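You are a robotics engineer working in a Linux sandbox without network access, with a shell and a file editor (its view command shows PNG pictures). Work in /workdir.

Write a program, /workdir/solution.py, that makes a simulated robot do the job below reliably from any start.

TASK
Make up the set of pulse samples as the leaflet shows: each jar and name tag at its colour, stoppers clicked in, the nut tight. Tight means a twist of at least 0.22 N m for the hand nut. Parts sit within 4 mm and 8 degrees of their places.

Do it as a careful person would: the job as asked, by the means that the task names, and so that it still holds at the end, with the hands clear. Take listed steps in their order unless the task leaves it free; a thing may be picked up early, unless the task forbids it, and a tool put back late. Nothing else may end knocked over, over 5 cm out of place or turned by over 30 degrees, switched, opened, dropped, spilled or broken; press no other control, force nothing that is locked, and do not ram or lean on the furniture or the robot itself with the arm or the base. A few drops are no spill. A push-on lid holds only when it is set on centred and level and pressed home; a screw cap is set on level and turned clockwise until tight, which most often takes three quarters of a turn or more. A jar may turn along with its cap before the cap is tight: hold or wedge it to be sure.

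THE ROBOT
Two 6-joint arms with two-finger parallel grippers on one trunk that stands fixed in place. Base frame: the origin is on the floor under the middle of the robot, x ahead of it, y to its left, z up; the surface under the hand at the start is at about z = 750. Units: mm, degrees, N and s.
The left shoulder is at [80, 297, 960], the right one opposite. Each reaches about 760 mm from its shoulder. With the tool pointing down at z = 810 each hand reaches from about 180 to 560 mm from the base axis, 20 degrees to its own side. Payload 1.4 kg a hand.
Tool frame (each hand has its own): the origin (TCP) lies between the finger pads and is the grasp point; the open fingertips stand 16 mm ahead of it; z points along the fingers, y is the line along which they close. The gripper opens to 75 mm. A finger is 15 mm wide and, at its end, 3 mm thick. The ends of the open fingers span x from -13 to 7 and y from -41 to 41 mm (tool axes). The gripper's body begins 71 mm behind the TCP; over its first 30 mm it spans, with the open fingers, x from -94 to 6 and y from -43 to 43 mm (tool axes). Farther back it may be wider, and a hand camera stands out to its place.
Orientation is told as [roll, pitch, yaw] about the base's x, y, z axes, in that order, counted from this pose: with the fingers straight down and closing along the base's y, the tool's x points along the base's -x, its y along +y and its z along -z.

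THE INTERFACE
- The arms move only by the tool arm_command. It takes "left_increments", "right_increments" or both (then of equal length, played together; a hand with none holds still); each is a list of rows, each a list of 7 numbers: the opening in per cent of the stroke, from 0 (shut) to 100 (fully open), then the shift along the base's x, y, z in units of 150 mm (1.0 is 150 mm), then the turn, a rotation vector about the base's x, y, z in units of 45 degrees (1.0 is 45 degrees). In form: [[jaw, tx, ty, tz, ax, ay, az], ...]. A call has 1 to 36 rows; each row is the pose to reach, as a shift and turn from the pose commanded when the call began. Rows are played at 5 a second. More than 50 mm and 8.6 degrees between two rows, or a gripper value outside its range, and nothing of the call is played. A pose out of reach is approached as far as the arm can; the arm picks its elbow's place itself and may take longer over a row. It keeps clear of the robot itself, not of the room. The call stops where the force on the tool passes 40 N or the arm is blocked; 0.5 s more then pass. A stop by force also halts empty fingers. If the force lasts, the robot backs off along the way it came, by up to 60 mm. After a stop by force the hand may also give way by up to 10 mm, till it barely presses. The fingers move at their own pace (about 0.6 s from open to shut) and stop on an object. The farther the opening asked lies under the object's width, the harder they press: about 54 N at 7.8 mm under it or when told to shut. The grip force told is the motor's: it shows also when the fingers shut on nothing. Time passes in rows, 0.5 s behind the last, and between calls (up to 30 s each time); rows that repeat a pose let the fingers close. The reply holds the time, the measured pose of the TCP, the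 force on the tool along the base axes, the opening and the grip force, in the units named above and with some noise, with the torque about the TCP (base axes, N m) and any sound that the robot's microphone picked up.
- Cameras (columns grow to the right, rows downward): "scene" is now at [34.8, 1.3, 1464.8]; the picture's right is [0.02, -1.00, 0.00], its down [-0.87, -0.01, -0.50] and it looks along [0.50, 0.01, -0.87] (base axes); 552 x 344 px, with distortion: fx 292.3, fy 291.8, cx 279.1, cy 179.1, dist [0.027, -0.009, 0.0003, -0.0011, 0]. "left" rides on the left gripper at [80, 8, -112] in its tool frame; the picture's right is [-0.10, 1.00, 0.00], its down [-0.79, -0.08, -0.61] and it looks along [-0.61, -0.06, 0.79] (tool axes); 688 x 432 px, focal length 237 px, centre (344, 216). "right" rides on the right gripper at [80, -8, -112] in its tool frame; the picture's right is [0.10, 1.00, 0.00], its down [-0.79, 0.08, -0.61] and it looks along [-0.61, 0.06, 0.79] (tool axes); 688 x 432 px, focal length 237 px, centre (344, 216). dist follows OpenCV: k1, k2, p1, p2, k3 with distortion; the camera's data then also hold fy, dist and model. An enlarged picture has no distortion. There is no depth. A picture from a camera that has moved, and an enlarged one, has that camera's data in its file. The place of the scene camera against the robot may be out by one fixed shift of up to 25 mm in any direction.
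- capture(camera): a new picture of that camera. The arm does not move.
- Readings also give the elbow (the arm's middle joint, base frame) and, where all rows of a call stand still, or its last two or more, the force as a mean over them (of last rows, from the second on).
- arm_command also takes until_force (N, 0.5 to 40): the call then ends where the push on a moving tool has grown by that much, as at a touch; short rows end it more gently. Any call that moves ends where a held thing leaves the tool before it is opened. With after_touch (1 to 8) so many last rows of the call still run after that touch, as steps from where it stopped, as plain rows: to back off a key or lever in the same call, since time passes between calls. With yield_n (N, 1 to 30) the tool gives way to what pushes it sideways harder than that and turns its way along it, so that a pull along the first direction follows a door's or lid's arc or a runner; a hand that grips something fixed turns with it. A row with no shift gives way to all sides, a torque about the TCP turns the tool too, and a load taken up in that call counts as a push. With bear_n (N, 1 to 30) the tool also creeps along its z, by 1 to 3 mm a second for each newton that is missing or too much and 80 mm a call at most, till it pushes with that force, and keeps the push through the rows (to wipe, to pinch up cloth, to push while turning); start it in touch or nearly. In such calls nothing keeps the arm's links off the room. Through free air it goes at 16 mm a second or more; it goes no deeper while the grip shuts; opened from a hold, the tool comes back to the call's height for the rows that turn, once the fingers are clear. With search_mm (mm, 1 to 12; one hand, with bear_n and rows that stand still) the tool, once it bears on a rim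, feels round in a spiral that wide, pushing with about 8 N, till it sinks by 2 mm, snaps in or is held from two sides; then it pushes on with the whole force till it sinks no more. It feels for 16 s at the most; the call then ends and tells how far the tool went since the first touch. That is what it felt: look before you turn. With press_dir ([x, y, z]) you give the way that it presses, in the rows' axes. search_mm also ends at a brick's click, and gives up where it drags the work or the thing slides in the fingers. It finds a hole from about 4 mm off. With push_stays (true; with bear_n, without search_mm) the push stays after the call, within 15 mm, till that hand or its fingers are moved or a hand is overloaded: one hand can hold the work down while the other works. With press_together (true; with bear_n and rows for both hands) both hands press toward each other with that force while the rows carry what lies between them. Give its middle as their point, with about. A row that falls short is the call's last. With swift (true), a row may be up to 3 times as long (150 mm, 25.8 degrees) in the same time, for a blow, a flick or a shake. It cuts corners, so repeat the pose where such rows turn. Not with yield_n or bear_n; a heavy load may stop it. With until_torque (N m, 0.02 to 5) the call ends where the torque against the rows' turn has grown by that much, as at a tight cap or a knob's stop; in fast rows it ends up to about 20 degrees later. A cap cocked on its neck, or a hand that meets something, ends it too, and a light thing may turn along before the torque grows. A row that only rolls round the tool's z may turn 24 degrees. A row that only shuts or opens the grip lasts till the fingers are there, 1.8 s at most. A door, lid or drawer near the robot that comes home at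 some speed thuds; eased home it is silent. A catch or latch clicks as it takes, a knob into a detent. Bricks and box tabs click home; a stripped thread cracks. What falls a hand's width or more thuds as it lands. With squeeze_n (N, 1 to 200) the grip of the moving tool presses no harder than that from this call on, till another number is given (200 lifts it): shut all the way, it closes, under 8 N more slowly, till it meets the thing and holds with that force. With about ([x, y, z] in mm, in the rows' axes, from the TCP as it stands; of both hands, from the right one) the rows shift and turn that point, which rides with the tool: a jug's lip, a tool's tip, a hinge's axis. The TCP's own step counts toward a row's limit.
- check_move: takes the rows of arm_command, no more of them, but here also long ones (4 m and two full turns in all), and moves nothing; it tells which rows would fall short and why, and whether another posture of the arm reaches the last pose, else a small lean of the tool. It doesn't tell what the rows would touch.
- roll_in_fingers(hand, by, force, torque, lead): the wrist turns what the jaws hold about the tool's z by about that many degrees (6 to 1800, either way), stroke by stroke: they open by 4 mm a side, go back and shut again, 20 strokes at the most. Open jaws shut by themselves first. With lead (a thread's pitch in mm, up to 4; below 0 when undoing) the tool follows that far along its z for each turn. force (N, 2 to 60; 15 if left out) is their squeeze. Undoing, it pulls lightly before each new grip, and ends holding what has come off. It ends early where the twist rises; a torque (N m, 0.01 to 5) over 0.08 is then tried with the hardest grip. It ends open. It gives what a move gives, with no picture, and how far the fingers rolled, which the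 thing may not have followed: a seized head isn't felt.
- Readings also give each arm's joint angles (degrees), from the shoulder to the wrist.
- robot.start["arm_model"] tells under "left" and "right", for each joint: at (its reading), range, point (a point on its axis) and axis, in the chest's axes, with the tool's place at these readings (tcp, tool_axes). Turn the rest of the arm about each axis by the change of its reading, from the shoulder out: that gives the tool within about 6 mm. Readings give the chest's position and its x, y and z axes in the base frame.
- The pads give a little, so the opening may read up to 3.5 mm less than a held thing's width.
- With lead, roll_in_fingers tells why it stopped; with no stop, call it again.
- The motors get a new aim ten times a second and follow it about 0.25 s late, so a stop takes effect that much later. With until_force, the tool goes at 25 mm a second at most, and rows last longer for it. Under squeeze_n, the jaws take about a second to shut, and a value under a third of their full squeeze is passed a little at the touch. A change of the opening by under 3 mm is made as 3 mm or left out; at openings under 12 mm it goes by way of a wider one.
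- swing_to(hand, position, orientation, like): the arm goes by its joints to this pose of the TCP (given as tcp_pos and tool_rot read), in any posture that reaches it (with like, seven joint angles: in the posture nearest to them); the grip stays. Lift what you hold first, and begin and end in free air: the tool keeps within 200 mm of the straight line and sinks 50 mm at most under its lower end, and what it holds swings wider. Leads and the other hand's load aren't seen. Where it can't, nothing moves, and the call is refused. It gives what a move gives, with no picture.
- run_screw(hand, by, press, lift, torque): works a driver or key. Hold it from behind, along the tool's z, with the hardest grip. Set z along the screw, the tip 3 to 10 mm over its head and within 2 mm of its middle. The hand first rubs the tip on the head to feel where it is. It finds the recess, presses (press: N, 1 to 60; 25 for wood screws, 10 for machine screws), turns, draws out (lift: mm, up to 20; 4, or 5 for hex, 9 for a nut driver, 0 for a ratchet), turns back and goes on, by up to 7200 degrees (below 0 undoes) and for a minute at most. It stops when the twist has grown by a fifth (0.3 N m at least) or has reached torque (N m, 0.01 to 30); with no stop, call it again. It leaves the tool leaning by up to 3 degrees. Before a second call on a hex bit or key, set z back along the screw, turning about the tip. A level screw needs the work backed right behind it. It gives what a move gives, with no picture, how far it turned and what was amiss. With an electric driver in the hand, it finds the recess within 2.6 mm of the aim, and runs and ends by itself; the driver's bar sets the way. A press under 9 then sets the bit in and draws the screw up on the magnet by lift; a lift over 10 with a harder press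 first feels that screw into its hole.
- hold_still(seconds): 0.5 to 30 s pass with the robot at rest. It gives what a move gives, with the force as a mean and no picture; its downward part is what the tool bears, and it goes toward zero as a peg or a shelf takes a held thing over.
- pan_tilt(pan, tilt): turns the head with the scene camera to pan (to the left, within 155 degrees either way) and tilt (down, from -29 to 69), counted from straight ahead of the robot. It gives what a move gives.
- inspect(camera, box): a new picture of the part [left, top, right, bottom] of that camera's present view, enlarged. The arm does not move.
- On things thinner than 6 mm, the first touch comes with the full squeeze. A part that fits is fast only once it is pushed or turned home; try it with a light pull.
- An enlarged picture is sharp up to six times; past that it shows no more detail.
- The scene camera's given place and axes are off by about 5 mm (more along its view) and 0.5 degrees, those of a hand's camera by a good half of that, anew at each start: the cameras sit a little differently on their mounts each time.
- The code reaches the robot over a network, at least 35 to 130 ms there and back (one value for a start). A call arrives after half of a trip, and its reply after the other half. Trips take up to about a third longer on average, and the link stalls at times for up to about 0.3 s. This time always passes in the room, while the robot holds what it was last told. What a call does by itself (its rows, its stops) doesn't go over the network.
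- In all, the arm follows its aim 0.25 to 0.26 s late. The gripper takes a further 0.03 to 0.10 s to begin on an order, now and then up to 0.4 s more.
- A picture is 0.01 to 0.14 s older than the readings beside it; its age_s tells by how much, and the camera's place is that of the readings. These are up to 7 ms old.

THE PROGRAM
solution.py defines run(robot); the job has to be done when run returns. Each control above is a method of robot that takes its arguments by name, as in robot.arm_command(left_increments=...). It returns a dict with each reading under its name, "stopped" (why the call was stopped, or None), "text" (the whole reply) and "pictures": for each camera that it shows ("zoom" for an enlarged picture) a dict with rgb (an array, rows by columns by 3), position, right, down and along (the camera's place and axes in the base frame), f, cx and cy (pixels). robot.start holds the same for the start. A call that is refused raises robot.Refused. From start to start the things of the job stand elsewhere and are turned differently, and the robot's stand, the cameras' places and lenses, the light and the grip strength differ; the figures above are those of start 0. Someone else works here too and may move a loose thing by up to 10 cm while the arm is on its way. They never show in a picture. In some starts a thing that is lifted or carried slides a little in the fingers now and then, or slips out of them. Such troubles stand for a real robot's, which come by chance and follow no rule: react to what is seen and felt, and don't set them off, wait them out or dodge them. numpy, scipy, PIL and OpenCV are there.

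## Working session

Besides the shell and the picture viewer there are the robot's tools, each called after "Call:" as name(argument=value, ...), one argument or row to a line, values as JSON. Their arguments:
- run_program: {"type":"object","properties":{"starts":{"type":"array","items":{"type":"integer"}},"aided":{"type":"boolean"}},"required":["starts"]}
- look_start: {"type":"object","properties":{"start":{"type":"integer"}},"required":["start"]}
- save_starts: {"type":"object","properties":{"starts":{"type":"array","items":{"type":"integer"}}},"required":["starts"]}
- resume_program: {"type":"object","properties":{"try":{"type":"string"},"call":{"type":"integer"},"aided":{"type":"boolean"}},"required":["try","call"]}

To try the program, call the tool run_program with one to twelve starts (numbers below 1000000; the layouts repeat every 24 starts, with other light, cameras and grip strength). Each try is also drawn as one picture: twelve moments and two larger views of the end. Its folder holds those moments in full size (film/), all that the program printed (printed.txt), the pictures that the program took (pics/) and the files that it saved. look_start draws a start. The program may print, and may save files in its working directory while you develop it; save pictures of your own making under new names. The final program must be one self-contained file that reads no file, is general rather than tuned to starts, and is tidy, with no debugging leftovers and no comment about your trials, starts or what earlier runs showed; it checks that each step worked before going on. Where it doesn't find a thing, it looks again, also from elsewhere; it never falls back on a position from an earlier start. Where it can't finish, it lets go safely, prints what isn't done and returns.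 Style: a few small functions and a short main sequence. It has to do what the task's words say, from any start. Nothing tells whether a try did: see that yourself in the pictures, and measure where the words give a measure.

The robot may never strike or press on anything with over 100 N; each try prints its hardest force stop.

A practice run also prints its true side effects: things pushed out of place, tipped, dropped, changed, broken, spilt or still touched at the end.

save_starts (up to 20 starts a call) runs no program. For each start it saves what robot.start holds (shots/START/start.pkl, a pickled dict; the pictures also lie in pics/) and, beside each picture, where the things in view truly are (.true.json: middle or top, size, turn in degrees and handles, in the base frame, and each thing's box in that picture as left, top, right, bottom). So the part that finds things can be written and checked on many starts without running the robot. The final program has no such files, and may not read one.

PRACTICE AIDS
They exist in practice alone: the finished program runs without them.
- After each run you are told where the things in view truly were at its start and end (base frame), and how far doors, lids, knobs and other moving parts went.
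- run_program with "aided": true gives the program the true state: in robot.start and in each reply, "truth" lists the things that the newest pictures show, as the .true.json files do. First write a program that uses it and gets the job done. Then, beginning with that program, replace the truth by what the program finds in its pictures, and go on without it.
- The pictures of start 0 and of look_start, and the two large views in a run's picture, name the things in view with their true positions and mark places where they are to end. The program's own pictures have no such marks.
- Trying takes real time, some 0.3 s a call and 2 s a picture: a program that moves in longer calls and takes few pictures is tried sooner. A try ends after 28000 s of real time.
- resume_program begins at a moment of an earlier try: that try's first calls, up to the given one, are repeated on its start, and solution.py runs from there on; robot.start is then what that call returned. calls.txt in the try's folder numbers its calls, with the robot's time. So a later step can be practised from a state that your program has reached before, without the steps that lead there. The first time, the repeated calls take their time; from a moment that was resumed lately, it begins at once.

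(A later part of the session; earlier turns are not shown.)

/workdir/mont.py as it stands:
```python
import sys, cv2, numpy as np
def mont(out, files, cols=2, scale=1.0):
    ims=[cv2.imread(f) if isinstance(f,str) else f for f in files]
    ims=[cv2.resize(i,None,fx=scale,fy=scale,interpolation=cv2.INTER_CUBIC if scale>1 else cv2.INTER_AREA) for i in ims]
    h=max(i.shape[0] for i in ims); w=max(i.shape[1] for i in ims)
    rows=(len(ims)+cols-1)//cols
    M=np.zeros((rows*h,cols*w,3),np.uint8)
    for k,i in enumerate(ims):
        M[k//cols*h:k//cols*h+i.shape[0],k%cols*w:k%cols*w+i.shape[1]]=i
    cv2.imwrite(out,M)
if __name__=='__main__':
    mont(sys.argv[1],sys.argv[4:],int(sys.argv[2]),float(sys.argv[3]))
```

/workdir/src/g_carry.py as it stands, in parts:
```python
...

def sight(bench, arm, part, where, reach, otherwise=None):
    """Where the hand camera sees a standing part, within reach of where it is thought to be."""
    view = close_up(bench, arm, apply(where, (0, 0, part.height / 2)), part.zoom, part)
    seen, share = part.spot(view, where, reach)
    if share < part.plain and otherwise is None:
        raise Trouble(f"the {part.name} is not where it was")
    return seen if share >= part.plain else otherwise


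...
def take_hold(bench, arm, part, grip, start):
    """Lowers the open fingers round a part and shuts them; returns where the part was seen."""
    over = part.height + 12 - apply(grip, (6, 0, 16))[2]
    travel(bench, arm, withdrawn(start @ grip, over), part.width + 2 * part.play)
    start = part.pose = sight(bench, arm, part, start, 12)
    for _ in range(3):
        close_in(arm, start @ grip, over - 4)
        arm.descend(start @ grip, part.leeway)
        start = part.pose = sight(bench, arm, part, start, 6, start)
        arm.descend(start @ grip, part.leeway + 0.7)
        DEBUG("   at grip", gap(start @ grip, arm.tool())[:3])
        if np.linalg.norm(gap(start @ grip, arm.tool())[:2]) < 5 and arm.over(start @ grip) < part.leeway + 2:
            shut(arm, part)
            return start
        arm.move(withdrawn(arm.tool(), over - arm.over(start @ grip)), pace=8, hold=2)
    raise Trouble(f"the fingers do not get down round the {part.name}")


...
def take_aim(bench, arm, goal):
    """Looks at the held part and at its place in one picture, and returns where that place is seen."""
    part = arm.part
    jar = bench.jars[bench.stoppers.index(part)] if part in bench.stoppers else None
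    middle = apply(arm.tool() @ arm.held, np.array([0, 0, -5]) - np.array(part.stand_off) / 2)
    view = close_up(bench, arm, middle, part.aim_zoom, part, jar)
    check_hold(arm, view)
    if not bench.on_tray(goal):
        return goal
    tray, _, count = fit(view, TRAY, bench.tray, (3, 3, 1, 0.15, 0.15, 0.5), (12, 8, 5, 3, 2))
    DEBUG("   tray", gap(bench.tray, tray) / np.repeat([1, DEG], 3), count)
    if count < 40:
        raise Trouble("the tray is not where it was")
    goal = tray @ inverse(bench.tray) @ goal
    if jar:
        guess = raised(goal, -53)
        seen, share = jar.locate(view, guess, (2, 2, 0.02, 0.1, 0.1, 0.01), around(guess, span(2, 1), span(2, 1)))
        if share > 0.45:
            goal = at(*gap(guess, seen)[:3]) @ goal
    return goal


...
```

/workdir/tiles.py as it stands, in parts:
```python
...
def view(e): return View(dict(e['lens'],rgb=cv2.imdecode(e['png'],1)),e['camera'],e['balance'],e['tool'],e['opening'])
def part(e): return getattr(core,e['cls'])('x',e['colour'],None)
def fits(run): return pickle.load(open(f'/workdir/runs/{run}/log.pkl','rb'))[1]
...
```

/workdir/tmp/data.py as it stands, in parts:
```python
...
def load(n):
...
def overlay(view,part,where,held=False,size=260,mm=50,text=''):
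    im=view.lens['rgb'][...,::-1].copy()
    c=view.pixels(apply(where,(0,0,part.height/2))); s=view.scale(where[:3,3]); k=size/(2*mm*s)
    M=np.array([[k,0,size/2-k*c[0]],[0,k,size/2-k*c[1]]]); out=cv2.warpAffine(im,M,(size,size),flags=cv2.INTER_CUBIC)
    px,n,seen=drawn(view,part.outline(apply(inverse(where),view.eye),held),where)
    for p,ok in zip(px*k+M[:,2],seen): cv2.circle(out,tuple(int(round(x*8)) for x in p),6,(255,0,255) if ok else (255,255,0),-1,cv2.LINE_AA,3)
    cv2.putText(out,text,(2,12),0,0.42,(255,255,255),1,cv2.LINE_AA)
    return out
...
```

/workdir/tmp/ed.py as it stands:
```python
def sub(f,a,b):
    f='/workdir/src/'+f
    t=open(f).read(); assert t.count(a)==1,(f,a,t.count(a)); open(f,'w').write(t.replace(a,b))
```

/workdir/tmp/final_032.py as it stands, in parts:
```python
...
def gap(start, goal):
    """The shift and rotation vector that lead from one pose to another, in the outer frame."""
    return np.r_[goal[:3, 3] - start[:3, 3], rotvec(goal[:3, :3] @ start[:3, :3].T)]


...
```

Call:
run_program(
  starts=[156,149,145,159,162,153],
)

```text
start 156: the program ran to its end; ended at 1578 s after 656 calls; force stops 0; side effects: none; picture: runs/033_start156/film.png
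truly, at the start (base frame, mm): black sample jar middle [575.0, 236.0, 781.0], turned 173.0 degrees; black name tag middle [550.0, -16.0, 772.0], turned -88.0 degrees; red sample jar middle [411.0, 202.0, 781.0], turned 174.0 degrees; red name tag middle [549.0, -243.0, 772.0], turned -92.0 degrees; green sample jar middle [485.0, 250.0, 781.0], turned 167.0 degrees; green name tag middle [548.0, 50.0, 772.0], turned -88.0 degrees; yellow sample jar middle [443.0, 326.0, 781.0], turned -84.0 degrees; yellow name tag middle [546.0, 116.0, 772.0], turned -88.0 degrees; white sample jar middle [311.0, 187.0, 781.0], turned 116.0 degrees; white name tag middle [555.0, -111.0, 772.0], turned -92.0 degrees; orange sample jar middle [267.0, 376.0, 781.0], turned 31.0 degrees; orange name tag middle [552.0, -177.0, 772.0], turned -92.0 degrees; keeper bar middle [620.0, -74.0, 769.0], turned -89.0 degrees; small stopper middle [211.0, -382.0, 765.0], turned 69.0 degrees; small stopper middle [302.0, -479.0, 765.0], turned -46.0 degrees; small stopper middle [342.0, -354.0, 765.0], turned -29.0 degrees
truly, at the end (base frame, mm): black sample jar middle [460.0, 112.0, 789.0], turned 110.0 degrees; black name tag middle [415.0, 112.0, 776.0], turned -90.0 degrees; red sample jar middle [460.0, 46.0, 789.0], turned 157.0 degrees; red name tag middle [415.0, 46.0, 776.0], turned -90.0 degrees; green sample jar middle [461.0, -21.0, 789.0], turned 105.0 degrees; green name tag middle [414.0, -20.0, 776.0], turned -90.0 degrees; yellow sample jar middle [460.0, -120.0, 789.0], turned -153.0 degrees; yellow name tag middle [414.0, -119.0, 776.0], turned -90.0 degrees; white sample jar middle [461.0, -186.0, 789.0], turned 54.0 degrees; white name tag middle [415.0, -186.0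, 776.0], turned -91.0 degrees; orange sample jar middle [460.0, -252.0, 789.0], turned -116.0 degrees; orange name tag middle [414.0, -251.0, 776.0], turned -90.0 degrees; keeper bar middle [461.0, -70.0, 829.0], turned -90.0 degrees; small stopper middle [460.0, -252.0, 826.0], turned 120.0 degrees; small stopper middle [460.0, -120.0, 826.0], turned 30.0 degrees; small stopper middle [461.0, -186.0, 826.0], turned -2.0 degrees
Setback: the tray is not where it was
The set is made up; the wrist read 0.61 N m against the nut.
real 1902s calls 656

start 149: the program ran to its end; ended at 1365 s after 567 calls; force stops 0; side effects: none; picture: runs/033_start149/film.png
truly, at the start (base frame, mm): black sample jar middle [495.0, 351.0, 781.0], turned -167.0 degrees; black name tag middle [545.0, 19.0, 772.0], turned -87.0 degrees; red sample jar middle [217.0, 179.0, 781.0], turned -129.0 degrees; red name tag middle [559.0, -224.0, 772.0], turned -87.0 degrees; green sample jar middle [494.0, 274.0, 781.0], turned -174.0 degrees; green name tag middle [542.0, 84.0, 772.0], turned -87.0 degrees; yellow sample jar middle [460.0, 473.0, 781.0], turned 62.0 degrees; yellow name tag middle [538.0, 150.0, 772.0], turned -87.0 degrees; white sample jar middle [417.0, 300.0, 781.0], turned -133.0 degrees; white name tag middle [552.0, -92.0, 772.0], turned -87.0 degrees; orange sample jar middle [279.0, 380.0, 781.0], turned -7.0 degrees; orange name tag middle [555.0, -158.0, 772.0], turned -87.0 degrees; keeper bar middle [626.0, -27.0, 769.0], turned -87.0 degrees; small stopper middle [593.0, -309.0, 765.0], turned -139.0 degrees; small stopper middle [429.0, -372.0, 765.0], turned 109.0 degrees; small stopper middle [366.0, -315.0, 765.0], turned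 72.0 degrees
truly, at the end (base frame, mm): black sample jar middle [460.0, 162.0, 789.0], turned -178.0 degrees; black name tag middle [415.0, 162.0, 776.0], turned -90.0 degrees; red sample jar middle [460.0, 95.0, 789.0], turned -123.0 degrees; red name tag middle [414.0, 95.0, 776.0], turned -90.0 degrees; green sample jar middle [460.0, 29.0, 789.0], turned 110.0 degrees; green name tag middle [414.0, 30.0, 776.0], turned -90.0 degrees; yellow sample jar middle [459.0, -70.0, 789.0], turned -19.0 degrees; yellow name tag middle [413.0, -70.0, 776.0], turned -90.0 degrees; white sample jar middle [460.0, -137.0, 789.0], turned 180.0 degrees; white name tag middle [414.0, -137.0, 776.0], turned -90.0 degrees; orange sample jar middle [461.0, -203.0, 789.0], turned -146.0 degrees; orange name tag middle [414.0, -202.0, 776.0], turned -90.0 degrees; keeper bar middle [461.0, -20.0, 829.0], turned -90.0 degrees; small stopper middle [460.0, 29.0, 826.0], turned -100.0 degrees; small stopper middle [460.0, -137.0, 826.0], turned 142.0 degrees; small stopper middle [461.0, -203.0, 826.0], turned 72.0 degrees
Setback: it found no way there; nothing moved
The set is made up; the wrist read 0.56 N m against the nut.
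real 1660s calls 567

start 145: the program ran to its end; ended at 1410 s after 634 calls; force stops 0; side effects: none; picture: runs/033_start145/film.png
truly, at the start (base frame, mm): black sample jar middle [431.0, 472.0, 781.0], turned -164.0 degrees; black name tag middle [539.0, 151.0, 772.0], turned -92.0 degrees; red sample jar middle [314.0, 271.0, 781.0], turned -141.0 degrees; red name tag middle [546.0, -96.0, 772.0], turned -89.0 degrees; green sample jar middle [464.0, 398.0, 781.0], turned -153.0 degrees; green name tag middle [542.0, 217.0, 772.0], turned -92.0 degrees; yellow sample jar middle [599.0, 534.0, 781.0], turned 170.0 degrees; yellow name tag middle [544.0, 283.0, 772.0], turned -92.0 degrees; white sample jar middle [326.0, 441.0, 781.0], turned -118.0 degrees; white name tag middle [545.0, 36.0, 772.0], turned -89.0 degrees; orange sample jar middle [290.0, 527.0, 781.0], turned -27.0 degrees; orange name tag middle [545.0, -30.0, 772.0], turned -89.0 degrees; keeper bar middle [613.0, 15.0, 769.0], turned -89.0 degrees; small stopper middle [297.0, -299.0, 765.0], turned 50.0 degrees; small stopper middle [472.0, -304.0, 765.0], turned -13.0 degrees; small stopper middle [354.0, -198.0, 765.0], turned 165.0 degrees
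truly, at the end (base frame, mm): black sample jar middle [461.0, 262.0, 789.0], turned 165.0 degrees; black name tag middle [414.0, 262.0, 776.0], turned -90.0 degrees; red sample jar middle [460.0, 195.0, 789.0], turned -149.0 degrees; red name tag middle [414.0, 196.0, 776.0], turned -90.0 degrees; green sample jar middle [459.0, 130.0, 789.0], turned 125.0 degrees; green name tag middle [414.0, 130.0, 776.0], turned -90.0 degrees; yellow sample jar middle [460.0, 30.0, 789.0], turned 51.0 degrees; yellow name tag middle [414.0, 30.0, 776.0], turned -90.0 degrees; white sample jar middle [459.0, -36.0, 789.0], turned 173.0 degrees; white name tag middle [414.0, -36.0, 776.0], turned -90.0 degrees; orange sample jar middle [460.0, -101.0, 789.0], turned -90.0 degrees; orange name tag middle [414.0, -102.0, 776.0], turned -90.0 degrees; keeper bar middle [460.0, 80.0, 829.0], turned -90.0 degrees; small stopper middle [460.0, -101.0, 826.0], turned 13.0 degrees; small stopper middle [459.0, 130.0, 826.0], turned 52.0 degrees; small stopper middle [459.0, -36.0, 826.0], turned 179.0 degrees
Setback: the fingers do not get down round the white name tag
The set is made up; the wrist read 0.56 N m against the nut.
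real 1706s calls 634

start 159: the program ran to its end; ended at 1424 s after 598 calls; force stops 0; side effects: none; picture: runs/033_start159/film.png
truly, at the start (base frame, mm): black sample jar middle [461.0, 537.0, 781.0], turned -68.0 degrees; black name tag middle [533.0, 173.0, 772.0], turned -91.0 degrees; red sample jar middle [320.0, 439.0, 781.0], turned 31.0 degrees; red name tag middle [556.0, -60.0, 772.0], turned -92.0 degrees; green sample jar middle [607.0, 413.0, 781.0], turned 155.0 degrees; green name tag middle [534.0, 239.0, 772.0], turned -91.0 degrees; yellow sample jar middle [541.0, 576.0, 781.0], turned 10.0 degrees; yellow name tag middle [535.0, 305.0, 772.0], turned -91.0 degrees; white sample jar middle [261.0, 533.0, 781.0], turned 112.0 degrees; white name tag middle [560.0, 72.0, 772.0], turned -92.0 degrees; orange sample jar middle [357.0, 661.0, 781.0], turned 157.0 degrees; orange name tag middle [558.0, 6.0, 772.0], turned -92.0 degrees; keeper bar middle [619.0, 130.0, 769.0], turned -90.0 degrees; small stopper middle [349.0, -118.0, 765.0], turned -33.0 degrees; small stopper middle [288.0, -275.0, 765.0], turned -147.0 degrees; small stopper middle [416.0, -223.0, 765.0], turned -91.0 degrees
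truly, at the end (base frame, mm): black sample jar middle [460.0, 312.0, 789.0], turned -52.0 degrees; black name tag middle [413.0, 311.0, 776.0], turned -90.0 degrees; red sample jar middle [458.0, 246.0, 789.0], turned -5.0 degrees; red name tag middle [413.0, 246.0, 776.0], turned -91.0 degrees; green sample jar middle [460.0, 180.0, 789.0], turned 66.0 degrees; green name tag middle [413.0, 180.0, 776.0], turned -90.0 degrees; yellow sample jar middle [460.0, 80.0, 789.0], turned -78.0 degrees; yellow name tag middle [413.0, 80.0, 776.0], turned -90.0 degrees; white sample jar middle [459.0, 13.0, 789.0], turned 27.0 degrees; white name tag middle [413.0, 14.0, 776.0], turned -90.0 degrees; orange sample jar middle [457.0, -52.0, 789.0], turned 65.0 degrees; orange name tag middle [413.0, -52.0, 776.0], turned -90.0 degrees; keeper bar middle [458.0, 130.0, 829.0], turned -90.0 degrees; small stopper middle [459.0, 13.0, 826.0], turned -27.0 degrees; small stopper middle [457.0, -52.0, 826.0], turned -166.0 degrees; small stopper middle [460.0, 80.0, 826.0], turned -59.0 degrees
The set is made up; the wrist read 0.52 N m against the nut.
real 1739s calls 598

start 162: the program ran to its end; ended at 1342 s after 570 calls; force stops 0; side effects: none; picture: runs/033_start162/film.png
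truly, at the start (base frame, mm): black sample jar middle [497.0, 335.0, 781.0], turned 177.0 degrees; black name tag middle [533.0, 83.0, 772.0], turned -93.0 degrees; red sample jar middle [242.0, 134.0, 781.0], turned 40.0 degrees; red name tag middle [540.0, -206.0, 772.0], turned -91.0 degrees; green sample jar middle [394.0, 258.0, 781.0], turned 0.0 degrees; green name tag middle [537.0, 149.0, 772.0], turned -93.0 degrees; yellow sample jar middle [529.0, 425.0, 781.0], turned -25.0 degrees; yellow name tag middle [541.0, 215.0, 772.0], turned -93.0 degrees; white sample jar middle [429.0, 328.0, 781.0], turned -175.0 degrees; white name tag middle [542.0, -74.0, 772.0], turned -91.0 degrees; orange sample jar middle [290.0, 296.0, 781.0], turned 83.0 degrees; orange name tag middle [541.0, -140.0, 772.0], turned -91.0 degrees; keeper bar middle [622.0, 9.0, 769.0], turned -91.0 degrees; small stopper middle [274.0, -316.0, 765.0], turned -12.0 degrees; small stopper middle [548.0, -453.0, 765.0], turned 16.0 degrees; small stopper middle [413.0, -414.0, 765.0], turned 154.0 degrees
truly, at the end (base frame, mm): black sample jar middle [461.0, 163.0, 789.0], turned 167.0 degrees; black name tag middle [414.0, 162.0, 776.0], turned -90.0 degrees; red sample jar middle [462.0, 95.0, 789.0], turned 42.0 degrees; red name tag middle [415.0, 96.0, 776.0], turned -90.0 degrees; green sample jar middle [461.0, 30.0, 789.0], turned -72.0 degrees; green name tag middle [414.0, 30.0, 776.0], turned -90.0 degrees; yellow sample jar middle [461.0, -71.0, 789.0], turned -100.0 degrees; yellow name tag middle [415.0, -70.0, 776.0], turned -90.0 degrees; white sample jar middle [461.0, -137.0, 789.0], turned 132.0 degrees; white name tag middle [414.0, -136.0, 776.0],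 turned -89.0 degrees; orange sample jar middle [459.0, -203.0, 789.0], turned 54.0 degrees; orange name tag middle [414.0, -202.0, 776.0], turned -89.0 degrees; keeper bar middle [461.0, -20.0, 829.0], turned -90.0 degrees; small stopper middle [459.0, -203.0, 826.0], turned -73.0 degrees; small stopper middle [462.0, 95.0, 826.0], turned 79.0 degrees; small stopper middle [461.0, -137.0, 826.0], turned -165.0 degrees
The set is made up; the wrist read 0.52 N m against the nut.
real 1628s calls 570

start 153: the program ran to its end; ended at 1398 s after 570 calls; force stops 0; side effects: none; picture: runs/033_start153/film.png
truly, at the start (base frame, mm): black sample jar middle [468.0, 325.0, 781.0], turned -173.0 degrees; black name tag middle [540.0, 40.0, 772.0], turned -95.0 degrees; red sample jar middle [349.0, 130.0, 781.0], turned 159.0 degrees; red name tag middle [545.0, -195.0, 772.0], turned -90.0 degrees; green sample jar middle [481.0, 257.0, 781.0], turned -178.0 degrees; green name tag middle [546.0, 106.0, 772.0], turned -95.0 degrees; yellow sample jar middle [573.0, 498.0, 781.0], turned 44.0 degrees; yellow name tag middle [551.0, 171.0, 772.0], turned -95.0 degrees; white sample jar middle [324.0, 365.0, 781.0], turned -18.0 degrees; white name tag middle [545.0, -63.0, 772.0], turned -90.0 degrees; orange sample jar middle [418.0, 508.0, 781.0], turned 158.0 degrees; orange name tag middle [545.0, -129.0, 772.0], turned -90.0 degrees; keeper bar middle [625.0, -57.0, 769.0], turned -86.0 degrees; small stopper middle [355.0, -345.0, 765.0], turned 21.0 degrees; small stopper middle [276.0, -439.0, 765.0], turned 180.0 degrees; small stopper middle [448.0, -326.0, 765.0], turned 7.0 degrees
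truly, at the end (base frame, mm): black sample jar middle [461.0, 162.0, 789.0], turned -180.0 degrees; black name tag middle [414.0, 162.0, 776.0], turned -90.0 degrees; red sample jar middle [461.0, 95.0, 789.0], turned 163.0 degrees; red name tag middle [414.0, 95.0, 776.0], turned -90.0 degrees; green sample jar middle [460.0, 29.0, 789.0], turned 108.0 degrees; green name tag middle [414.0, 30.0, 776.0], turned -90.0 degrees; yellow sample jar middle [459.0, -70.0, 789.0], turned -36.0 degrees; yellow name tag middle [414.0, -70.0, 776.0], turned -90.0 degrees; white sample jar middle [459.0, -136.0, 789.0], turned -109.0 degrees; white name tag middle [414.0, -137.0, 776.0], turned -90.0 degrees; orange sample jar middle [459.0, -203.0, 789.0], turned 53.0 degrees; orange name tag middle [413.0, -202.0, 776.0], turned -90.0 degrees; keeper bar middle [461.0, -21.0, 829.0], turned -90.0 degrees; small stopper middle [459.0, -136.0, 826.0], turned 53.0 degrees; small stopper middle [459.0, -203.0, 826.0], turned -104.0 degrees; small stopper middle [459.0, -70.0, 826.0], turned 41.0 degrees
The set is made up; the wrist read 0.53 N m against the nut.
real 1702s calls 570
```

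```bash
cd /workdir; python3 summ.py runs/033_start156 runs/033_start149 runs/033_start145 | cut -c1-420
```

```text
== runs/033_start156
orange jar       L15  273, 368>rest s.92 s.88 G0.9 h.88 L1 s.96(3) =2,-1,2
orange jar       R15  340,  99      s.91(4) a1 s.87 G5.5 h.93 T222 S L-1 s.90 =-0,-1,2 #97
white jar        R20  317, 180      s.90 s.79 G0.6 h.90 T226 S L-0 s.93 =1,0,2 #114
red jar          L15  417, 195      s.93 s.93 G3.4 h.94 T344 S r L-0 s.94 =0,1,2 #134
yellow jar       L25  449, 318      s.97 a1 s.98 G2.2 h.88 T177 S r L1 s.87(4) =0,4,1 #153
green jar        L15  490, 242      s.93 s.95 G2.9 h.81 T141 S L0 s.89(4) =2,2,2 #170
black jar        L15  579, 228      s.93 s.91 G3.8 h.82 T148 S L-0 s.92(4) =1,3,2 #187
stop orange jar  R15  219,-390>rest s.86 a1 s.81 G1.3 h.73 L0 s.90 =2,1,1
stop orange jar  R15  332,-151      s.79 s.82 G0.8 h.77 T171 s.69 S L1 P14 P20 P26 #220
stop white jar   R15  349,-362      s.87 s.87 G-1.5 h.74 T165 s.77 S r L2 P14 P20 #240
stop yellow jar  R15  309,-487      s.85 s.90 G0.3 h.80 T177 s.81 S r L2 P14 P20 #258
stop green jar   R15  523,-458      s.87 s.91 G2.2 h.74 T223 s.74 S r L2 P14 P20 #279
stop red jar     R15  521,-531      s.84 a2 s.88 G2.4 h.76 T172 s.63 S r L2 P14 P20 #301
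stop black jar   R25  640,-376      s.87 a5 a2 s.77 G2.0 a1 s.80 G0.4 h.77 T83 s.81 S r L2 P14 P20 #330
black tag        R25  555, -23      s.93 a2 s.00 G2.9 h.86(3) T115 S r L8 r L8 r L8 r h.98 T133 S r r r r h.96 T124 S r r r r L-0 s.96 =-0,-1,3 #376
red tag          R15  555,-250      s1.0 a3 a2 s.98 G3.2 h1.0 T151 S r L0 s.91 =1,-1,2 #397
green tag        L20  553,  44      s.93 s.78 G2.0 h.97 T199 S r L1 s.89 =-1,1,2 #416
yellow tag       L25  551, 110      s1.0(4) s.00 G-0.9 h.96 T183 S r L1 s.93 =-1,2,2 #434
white tag        R15  560,-118      s1.0 s.79 G0.5 h.88 T165 S L-0 s.96 =-1,-1,2 #455
orange tag       R15  557,-184      s1.0 a2 s.99 G0.8 h.90 T96 S L-1 s.93 =-1,1,2 #474
keeper bar       R33  625, -81      s.97 a3 a0 s.88 G-0.2 h.88 h.88 T39 !!FAILED the tray is not where it was h.88 L2 !!SETBACK the tray is not where it was ?keeper bar 0.75 [622.64 -79.93 763.99] ?hand nut 0.84 [739.31 183.46 750.  ]
keeper bar       R24  623, -80      s.91 a2 s.96 G-3.1 h.96 h.88 T96 S L-2 s.87 =1,1,1 #528
hand nut         L48  739, 183>rest s.88 a5 a3 a1 s.82 G-0.9 h.36 h.76(4) L-0 s.80(4) =3,2,-0
hand nut         R15  301,   2      s.71(4) a2 s.72 G0.7 h.82 T149 S L-0 s.74 =0,-1,2 #566 s.73 a4 a2 s.67 G-0.8 |-61:[0 s.66 z7.9 |-61:[0 s.67 z7.1 |-61:[0 s.66 z6.4 |-61:[0 s.70 z5.8 |-61:[0 s.68 z5.1 |-61:[0 s.73 z4.4 |-61:[0 s.70 z3.8 |-61:[0 s.64 z3.2 |-61:[0 s.70 z2.5 |-61:[0 s.66 z1.7 |-61:[0 s.66 z1.3 |-61:[0 s.82 z0.6 !STOP the torque grew by the a |100:[0 s.85 z0.5 |95:[0 s.81 z0.5 #653
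== runs/033_start149
red jar          L0   223, 186      s.87 s.94 G0.6 h.90 T327 S r L1 s.84(4) =-2,-1,1 #79
orange jar       L15  285, 387>rest s.91(3) s.88 G0.6 h.84 L1 s.91(3) =3,-1,2
orange jar       R15  301,  -1      s.92 s.92 G3.1 h.91 T254 S L0 s.91 =1,-1,2 #109
white jar        L30  423, 307      s.90 s.93 G3.3 h.25 h.89(5) T186 S r r L4 r L0 s.90 =1,-0,2 #133
green jar        L15  499, 281      s.94 s.94 G4.4 h.86 T135 S r r L1 s.90 =1,-0,1 #151
yellow jar       L20  464, 480      s.95(4) a1 s.96 G4.8 h.87 T186 S r L0 s.92(3) =0,2,2 #169
black jar        L15  499, 358      s.96 s.94 G3.7 h.91 T181 S L0 s.89 =-1,3,1 #186
stop orange jar  R15  374,-308      !!FAILED it found no way there; nothing moved !!SETBACK it found no way there; nothing moved ?keeper bar 0.73 [630.91 -18.35 763.99] ?green name tag 0.92 [547.   92.5 754. ] ?orange name tag 0.97 [ 561.37 -149.41  754.  ] ?red name tag 0.99 [ 565.03 -215.39  754.  ] ?yellow name tag 0.95 [543.89 158.42 754.  ] ?black name tag 0.66 [550.54  25.96 754.  ] ?white name tag 0.84 [557.86
stop orange jar  R15  374,-308      s.79 s.81 G1.7 h.77 T202 s.64 S L1 P14 P20 #217
stop white jar   R15  437,-365      s.90 s.90 G2.1 h.80 T205 s.76 S L3 P14 P20 #235
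stop yellow jar  R15  483,-450      s.85 s.91 G0.9 h.74 T220 s.81 S L2 P14 P20 #253
stop green jar   R15  600,-301      s.84 s.87 G2.0 h.41 h.69(4) T215 s.72 S r L2 P14 P20 #275
stop red jar     R25  617,-471      s.89 a1 s.79 G2.0 h.31 h.77(5) T148 s.81 S r L1 P14 P20 #299
stop black jar   R35  650,-383      s.84 a2 s.78 G0.0 h.79 T80 s.75 S L1 P14 P20 #318
black tag        L30  551,  26      s.89 a3 s.00 G2.6 h.96 T132 S L0 s.98 =-2,1,1 #336
red tag          R20  565,-215      s1.0 a2 s1.0 G1.0 h.95 T166 S r L1 s.99(3) =-0,-1,3 #357
green tag        L20  547,  92      s.94(3) a0 s.61 G0.2 h.99 T197 S r L1 s.95 =-1,2,2 #378
yellow tag       L20  544, 158      s1.0(4) a2 s.64<6> G1.0 h.97<6> T198 S L1 s.98 =-0,1,2 #396
white tag        R15  558, -84      s1.0 a3 a2 s1.0 G1.8 h.89 T169 S L1 s1.0(3) =-1,-0,2 #420
orange tag       R15  561,-149      s1.0 a3 s1.0 G-0.5 h.93 T106 S L0 s.99(3) =-0,1,2 #437
keeper bar       R24  631, -18      s.99 a1 s.91 G-1.4 h.91 h.91 T149 S L-1 s.79 =2,2,0 #458
hand nut         L15  563, 258      s.75 a1 s.83 G-0.1 h.79 T139 S r L-0 s.75 =1,1,1 #481 s.70 s.70 G1.1 |-55:[0 s.62 z7.8 |-55:[0 s.72 z6.7 |-54:[0 s.67 z5.8 |-54:[0 s.68 z5.2 |-55:[0 s.66 z4.7 |-54:[0 s.70 z4.3 |-54:[0 s.74 z3.7 |-54:[0 s.69 z3.0 |-54:[0 s.63 z2.0 |-54:[0 s.70 z1.1 |-54:[0 s.66 z0.9 |-54:[0 s.87 z0.3 !STOP the torque grew by the a |105:[0 s.87 z0.5 |116:[0 s.88 z0.4 #564
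== runs/033_start145
red jar          L15  311, 266      s.96 s.93 G1.0 h.92 T285 S L0 s.89 =-1,-1,1 #79
white jar        L15  322, 435      s.93 s.92 G3.6 h.89 T213 S r r L1 s.90 =-1,2,1 #98
orange jar       L25  284, 522      s.90(3) a0 s.97 G2.8 h.29 h.93(9) T95 S r L1 s.92(3) =-1,3,1 #118
black jar        L15  426, 468      s.97 s.92 G3.7 h.86 T196 S L-0 s.88 =-1,2,1 #134
green jar        L15  459, 394      s.94 s.94 G3.7 h.88 T127 S r L0 s.90 =0,1,1 #150
yellow jar       L30  592, 529      s.95 a2 s.98 G3.9 h.77 T86 S r L-1 s.78 =2,2,1 #170
stop orange jar  R15  300,-304      s.83 a5 a5 a4 s.76 G-0.7 h.63 h.67 T188 s.72 S L2 P14 P20 #192
stop white jar   R15  355,-202      s.82 s.81 G1.7 h.75 T183 s.74 S r L1 P14 P20 #209
stop yellow jar  R20  380,-324      s.77 s.77 G1.1 h.71 T223 s.75 S r L2 P14 P20 #227
stop green jar   R15  474,-308>rest s.84 a1 s.86 G2.1 h.76 L-0 s.85 =1,-1,0
stop green jar   L15  331,-153      s.88 a1 s.87 G-0.1 h.70 T190 s.77 S L2 P14 P20 #261
stop red jar     R20  587,-258>rest s.87(3) a2 s.86 G2.2 h.30 h.80 L-0 s.84(4) =2,-3,-0
stop red jar     L15  332,-155      s.87 a1 s.88 G1.0 h.70 T205 s.70 S L2 P14 P20 #300
stop black jar   R40  665,-294>rest s.79(4) a1 s.75 G2.5 h.73 L-2 s.78(3) =2,-3,-1
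stop black jar   L15  332,-155      s.88(3) a3 a1 s.88 G0.8 h.71 T171 s.70 S L2 P14 P20 #340
black tag        L15  536, 148      s.88 s.95 G2.8 h.97 T141 S L0 s.89 =-2,0,1 #357
red tag          R20  545, -98      s.94(4) a2 s.92 G2.9 h.99 T172 S L1 s.82 =2,-233,-0
red tag          L15  414, -41      s.88 a1 s.91 G-1.2 h1.0 T157 S L1 s.96 =-1,-0,1 #399
green tag        L20  538, 214      s.96 s1.0 G3.5 h.86 T197 S L0 s1.0 =-2,1,1 #415
yellow tag       L20  540, 280      s1.0 a2 s1.0 G2.4 h.95 T175 S L0 s.99 =-1,1,1 #431
white tag        L25  542,  34      s.99 s.72(16) G0.7 a2 s.83(16) G-1.0 a5 a2 s.86(3) G2.1 !!FAILED the fingers do not get down round the white name tag !!SETBACK the fingers do not get down round the white name tag ?keeper bar 0.73 [610.26  12.75 763.99] ?orange name tag 0.97 [542.87 -32.33 754.  ] ?white name tag 0.94 [541.8   33.51 754.  ] ?hand nut 0.81 [601.86 318.79 750.  ]
white tag        L25  542,  34      s1.0 s.78<3> G2.5 h.82(3)<4> T146 S L0 s.78(3) =-2,1,2 #477
orange tag       R30  543, -32      s1.0 s.00 G-1.4 h.91 T79 S L0 s.98 =0,-1,-0 #496
keeper bar       L17  610,  13      s.97 a2 s.97 G1.6 h.95 h.79 T178 S L4 r L3 r L2 r s.85 =2,-1,-0 #523
hand nut         L35  602, 319>rest s.89 a2 s.86 G-0.0 h.88 L-1 s.88 =3,-1,-0
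hand nut         L15  301,  -1      s.72 s.76 G0.4 h.83 T145 S L-0 s.74 =-0,-0,0 #552 s.70 s.71 G0.9 |-119:[0 s.66 z7.1 |-119:[0 s.66 z6.2 |-119:[0 s.62 z5.5 |-119:[0 s.70 z4.7 |-119:[0 s.61 z4.2 |-119:[0 s.70 z3.6 |-119:[0 s.75 z3.2 |-119:[0 s.45 z2.6 |-119:[0 s.57 z1.6 |-119:[0 s.55 z0.5 |-119:[0 s.57 z-1.2 |-119:[0 s.54 z-1.4 !STOP the torque grew by the a |29:[0 s.60 z-1.6 |57:[0 s.86 z-0.8 #631
```

```bash
cd /workdir; cat tiles.py; grep -n "white name tag" runs/033_start145/log.txt | head -12; grep -n -B2 -A8 "keeper bar right tilt 33" runs/033_start156/log.txt | cut -c1-160; python3 - <<'E'
import pickle
L,F=pickle.load(open('/workdir/runs/033_start149/log.pkl','rb'))
for k,f,kw,rep in L:
    if 184<=k<=203 and f in('swing_to',): print(k,f,{a:(b if isinstance(b,str) else [round(x) for x in b]) for a,b in kw.items()},[round(x) for x in rep['left_joint angles']],[round(x) for x in rep['right_joint angles']])
print([k for k,*_ in L if 184<=k<=203])
E
sed -n 184,203p runs/033_start149/calls.txt
```

```text
"""tiles.py run out.png filter-expression [size]: overlays of logged fits."""
import sys,pickle,cv2,numpy as np
sys.path.insert(0,'/workdir')
import dev,core
from core import *
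from mont import mont
def view(e): return View(dict(e['lens'],rgb=cv2.imdecode(e['png'],1)),e['camera'],e['balance'],e['tool'],e['opening'])
def part(e): return getattr(core,e['cls'])('x',e['colour'],None)
def fits(run): return pickle.load(open(f'/workdir/runs/{run}/log.pkl','rb'))[1]
if __name__=='__main__':
    size=int(sys.argv[4]) if len(sys.argv)>4 else 300
    T=[dev.overlay(view(e),part(e),e['where'],e['held'],f"{r[-3:]} {e['n']} {e['score']:.2f} {(inverse(e['guess'])@e['where'])[:3,3].round(1)}",size) for r in sys.argv[1].split(',') for e in fits(r) if eval(sys.argv[3],dict(e))]
    print(len(T)); mont(sys.argv[2],T[:24],1800//size,1)
7:   search white name tag 0.94 [542.07  33.59 754.  ]
27:   search white name tag 0.94 [542.08  33.59 754.  ]
399:white name tag left tilt 25 [542.08  33.59 754.  ] -> [413.19 -40.1  757.49]
400:   [433] see white name tag: 0.99 d[-2.5   0.11  1.03] r[-0.01 -0.05 -0.34]
403:   [436] see white name tag: 0.72 d[15.25  4.47  0.37] r[0.01 0.   1.52]
408:   [441] see white name tag: 0.83 d[-15.48  -4.75   0.43] r[ 0.02 -0.01 -2.28]
414:   [447] see white name tag: 0.86 d[-3.16  0.65  0.54] r[ 0.02 -0.01 -1.08]
416:FAILED the fingers do not get down round the white name tag
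417:SETBACK the fingers do not get down round the white name tag
420:   search white name tag 0.94 [541.8   33.51 754.  ]
422:white name tag left tilt 25 [541.8   33.51 754.  ] -> [413.22 -40.08 757.47]
423:   [464] see white name tag: 1.00 d[-1.52  0.84  0.51] r[-0.   -0.04 -0.02]
448-   rests [-0.92  0.9   2.04]
449-CHECKPOINT 474 t=None
450:keeper bar right tilt 33 [624.55 -80.51 763.99] -> [466.4  -76.78 823.49]
451-   [476] see keeper bar: 0.97 d[ 1.73  1.64 -1.3 ] r[0.1  0.03 0.22]
452-   above [ 3.23 -0.19  4.57]
453-   above [ 0.28 -0.33 -1.82]
454-      trim 0 [1.42 0.3 ] 5.7 0.18
455-      descend 6.3
456-      descend -1.3
457-   [482] see keeper bar: 0.88 d[-0.42  0.36 -0.55] r[-0.03  0.04 -0.04]
458-   at grip [ 0.03  1.78 -0.24]
191 swing_to {'hand': 'left', 'position': [63, 485, 992], 'orientation': [2, 2, 86], 'like': [-87, -7, 0, 109, 80, 92, -1]} [-87, -7, 0, 108, 80, 93, 1] [-91, -4, 0, 100, 82, 91, -1]
192 swing_to {'hand': 'right', 'position': [53, -512, 995], 'orientation': [-1, -1, -89], 'like': [-91, -5, 0, 105, 78, 91, -2]} [-87, -7, 0, 108, 80, 92, 0] [-91, -4, 0, 104, 80, 91, -1]
202 swing_to {'hand': 'right', 'position': [365, -315, 951], 'orientation': [1, -15, 9], 'like': [-4, 3, 0, 107, 55, 85, -12]} [-87, -7, 0, 109, 80, 92, 0] [-4, 2, 0, 106, 56, 86, -11]
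[184, 185, 186, 187, 189, 190, 191, 192, 193, 194, 195, 196, 197, 198, 199, 200, 201, 202, 203]
184 416.5 s arm_command
185 418.5 s arm_command
186 418.6 s inspect
187 420.9 s arm_command
188 422.4 s arm_command
189 424.0 s arm_command
190 425.9 s swing_to
191 426.8 s swing_to
192 426.9 s capture
193 427.0 s inspect
194 427.2 s capture
195 427.2 s inspect
196 427.3 s inspect
197 427.4 s inspect
198 427.5 s inspect
199 427.6 s inspect
200 427.7 s inspect
201 434.6 s swing_to
202 438.0 s arm_command
203 438.1 s inspect
```

```bash
cd /workdir; python3 - <<'E'
import pickle,cv2,numpy as np
from tiles import *
T=[]
for e in fits('033_start145'):
    if e['n'] in (433,436,441,447): T.append(dev.overlay(view(e),part(e),e['where'],e['held'],f"{e['n']} {e['score']:.2f}",344))
mont('tmp/a.png',T,4,1)
ims=[cv2.imdecode(e['png'],1) for e in fits('033_start156') if e['cls']=='Bar' and e['held']]
print(len(ims))
mont('tmp/b.png',[ims[1],ims[-1]],2,1)
mont('tmp/v.png',['tmp/a.png','tmp/b.png'],1,1)
L,F=pickle.load(open('/workdir/runs/033_start149/log.pkl','rb'))
for k,f,kw,rep in L:
    if 186<=k<=190 and 'left_joint angles' in rep: print(k,f,rep['left_joint angles'],rep['left_tcp_pos'],rep['left_width'])
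E
```

```text
5
187 arm_command [18.7, 31.0, 0.0, 77.6, 57.8, 94.5, 17.1] [460.7, 164.7, 920.7] 58.7
189 arm_command [18.6, 31.0, 0.0, 77.6, 58.8, 94.5, 17.1] [457.0, 166.7, 920.9] 58.7
190 arm_command [18.6, 31.0, 0.0, 77.6, 58.8, 94.5, 17.1] [457.1, 166.7, 921.2] 58.7
```

View /workdir/tmp/v.png

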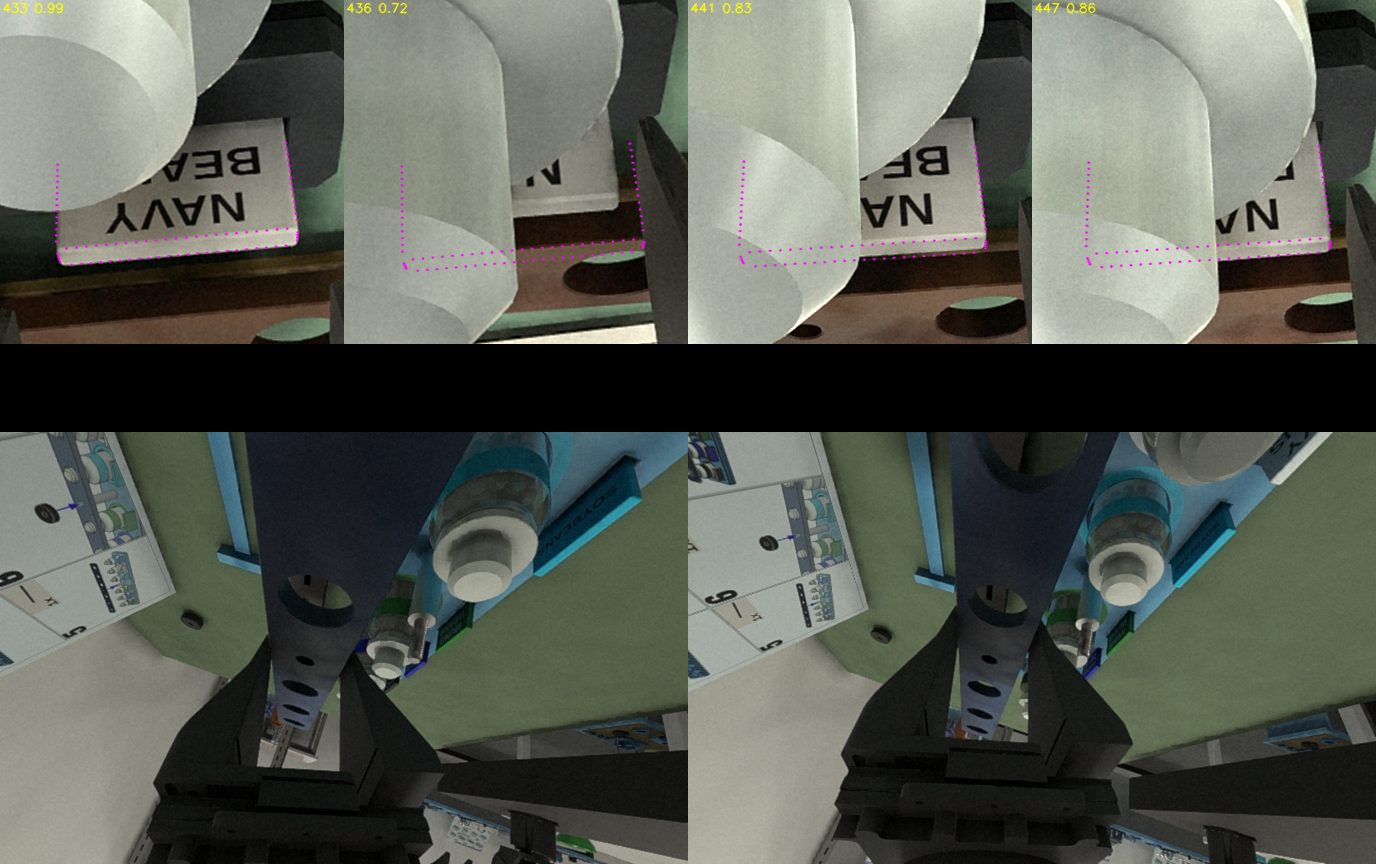

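```bash
cd /workdir; grep -n "   tray" runs/033_start156/log.txt | tail -4; python3 summ.py runs/033_start159 runs/033_start162 runs/033_start153 | awk 'length($0)>125 || /==/' | cut -c1-330; cat runs/0[23]*/log.txt | grep "   tray" | awk '{print $NF}' | sort -n | head -20 | tr '\n' ' '
```

```text
439:   tray [-0.05 -0.19  0.4   0.05  0.01  0.1 ] 96
461:   tray [ 1.36  0.43  0.74 -0.05  0.   -0.82] 39
481:   tray [0.56 1.4  0.54 0.13 0.02 0.03] 96
514:   tray [ 0.12  0.1   0.31 -0.08 -0.03  0.  ] 149
== runs/033_start159
hand nut         L15  528, 457      s.76 a1 s.75 G1.6 h.86 T120 S L-1 s.80 =1,1,0 #512 s.69(3) a0 s.71 G-0.6 |-112:[0 s.75 z6.8 |-112:[0 s.60 z5.9 |-112:[0 s.60 z5.0 |-112:[0 s.61 z4.2 |-112:[0 s.52 z3.5 |-112:[0 s.52 z2.9 |-112:[0 s.50 z2.3 |-112:[0 s.53 z1.5 |-112:[0 s.43 z0.9 |-112:[0 s.41 z0.3 |-112:[0 s.41<3> z-0.4 |-112:[0
== runs/033_start162
hand nut         L15  559, 333      s.72 a3 s.75 G1.1 h.81 T132 S r L-0 s.80 =2,1,1 #481 s.73 s.62 G0.3 |-44:[0 s.71 z9.1 |-43:[0 s.67 z8.2 |-43:[0 s.68 z7.4 |-43:[0 s.65 z6.7 |-44:[0 s.61 z6.2 |-44:[0 s.66 z5.8 |-44:[0 s.68 z5.3 |-43:[0 s.65 z4.7 |-43:[0 s.61 z3.9 |-43:[0 s.66 z3.4 |-44:[0 s.55 z2.8 |-44:[0 s.67 z2.2 |-44:[0 s.
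== runs/033_start153
hand nut         L15  557, 362      s.68 a2 s.71 G-1.2 h.88 T123 S r L-0 s.75 =1,0,1 #484 s.71 a3 s.74 G-3.7 |-56:[0 s.68 z8.2 |-55:[0 s.74 z7.3 |-55:[0 s.66 z6.5 |-55:[0 s.74 z5.9 |-56:[0 s.66 z5.2 |-55:[0 s.68 z4.7 |-56:[0 s.73 z4.0 |-55:[0 s.66 z3.3 |-56:[0 s.64 z2.7 |-55:[0 s.61 z2.2 |-55:[0 s.65 z1.4 |-56:[0 s.83 z0.7 !STOP
4 17 39 52 52 65 72 79 80 80 83 83 83 86 91 95 95 95 96 96 
```

```bash
cd /workdir/tmp; python3 - <<'E'
from ed import sub
sub('g_carry.py',"def sight(bench, arm, part, where, reach, otherwise=None):","def sight(bench, arm, part, where, reach):")
sub('g_carry.py',"    if share < part.plain and otherwise is None:\n","    if share < part.plain:\n")
sub('g_carry.py',"    return seen if share >= part.plain else otherwise\n","    return seen\n")
sub('g_carry.py',"        start = part.pose = sight(bench, arm, part, start, 6, start)\n","""        with suppress(Trouble):  # from this near the part may be hidden
            seen = sight(bench, arm, part, start, 6)
            if np.linalg.norm(gap(start, seen)[:2]) < 7:
                start = part.pose = seen
""")
sub('g_carry.py',"    if count < 40:","    if count < 30:")
E
cd ..; ./build.sh; python3 -c "import dev"
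```

```text
(no output)
```

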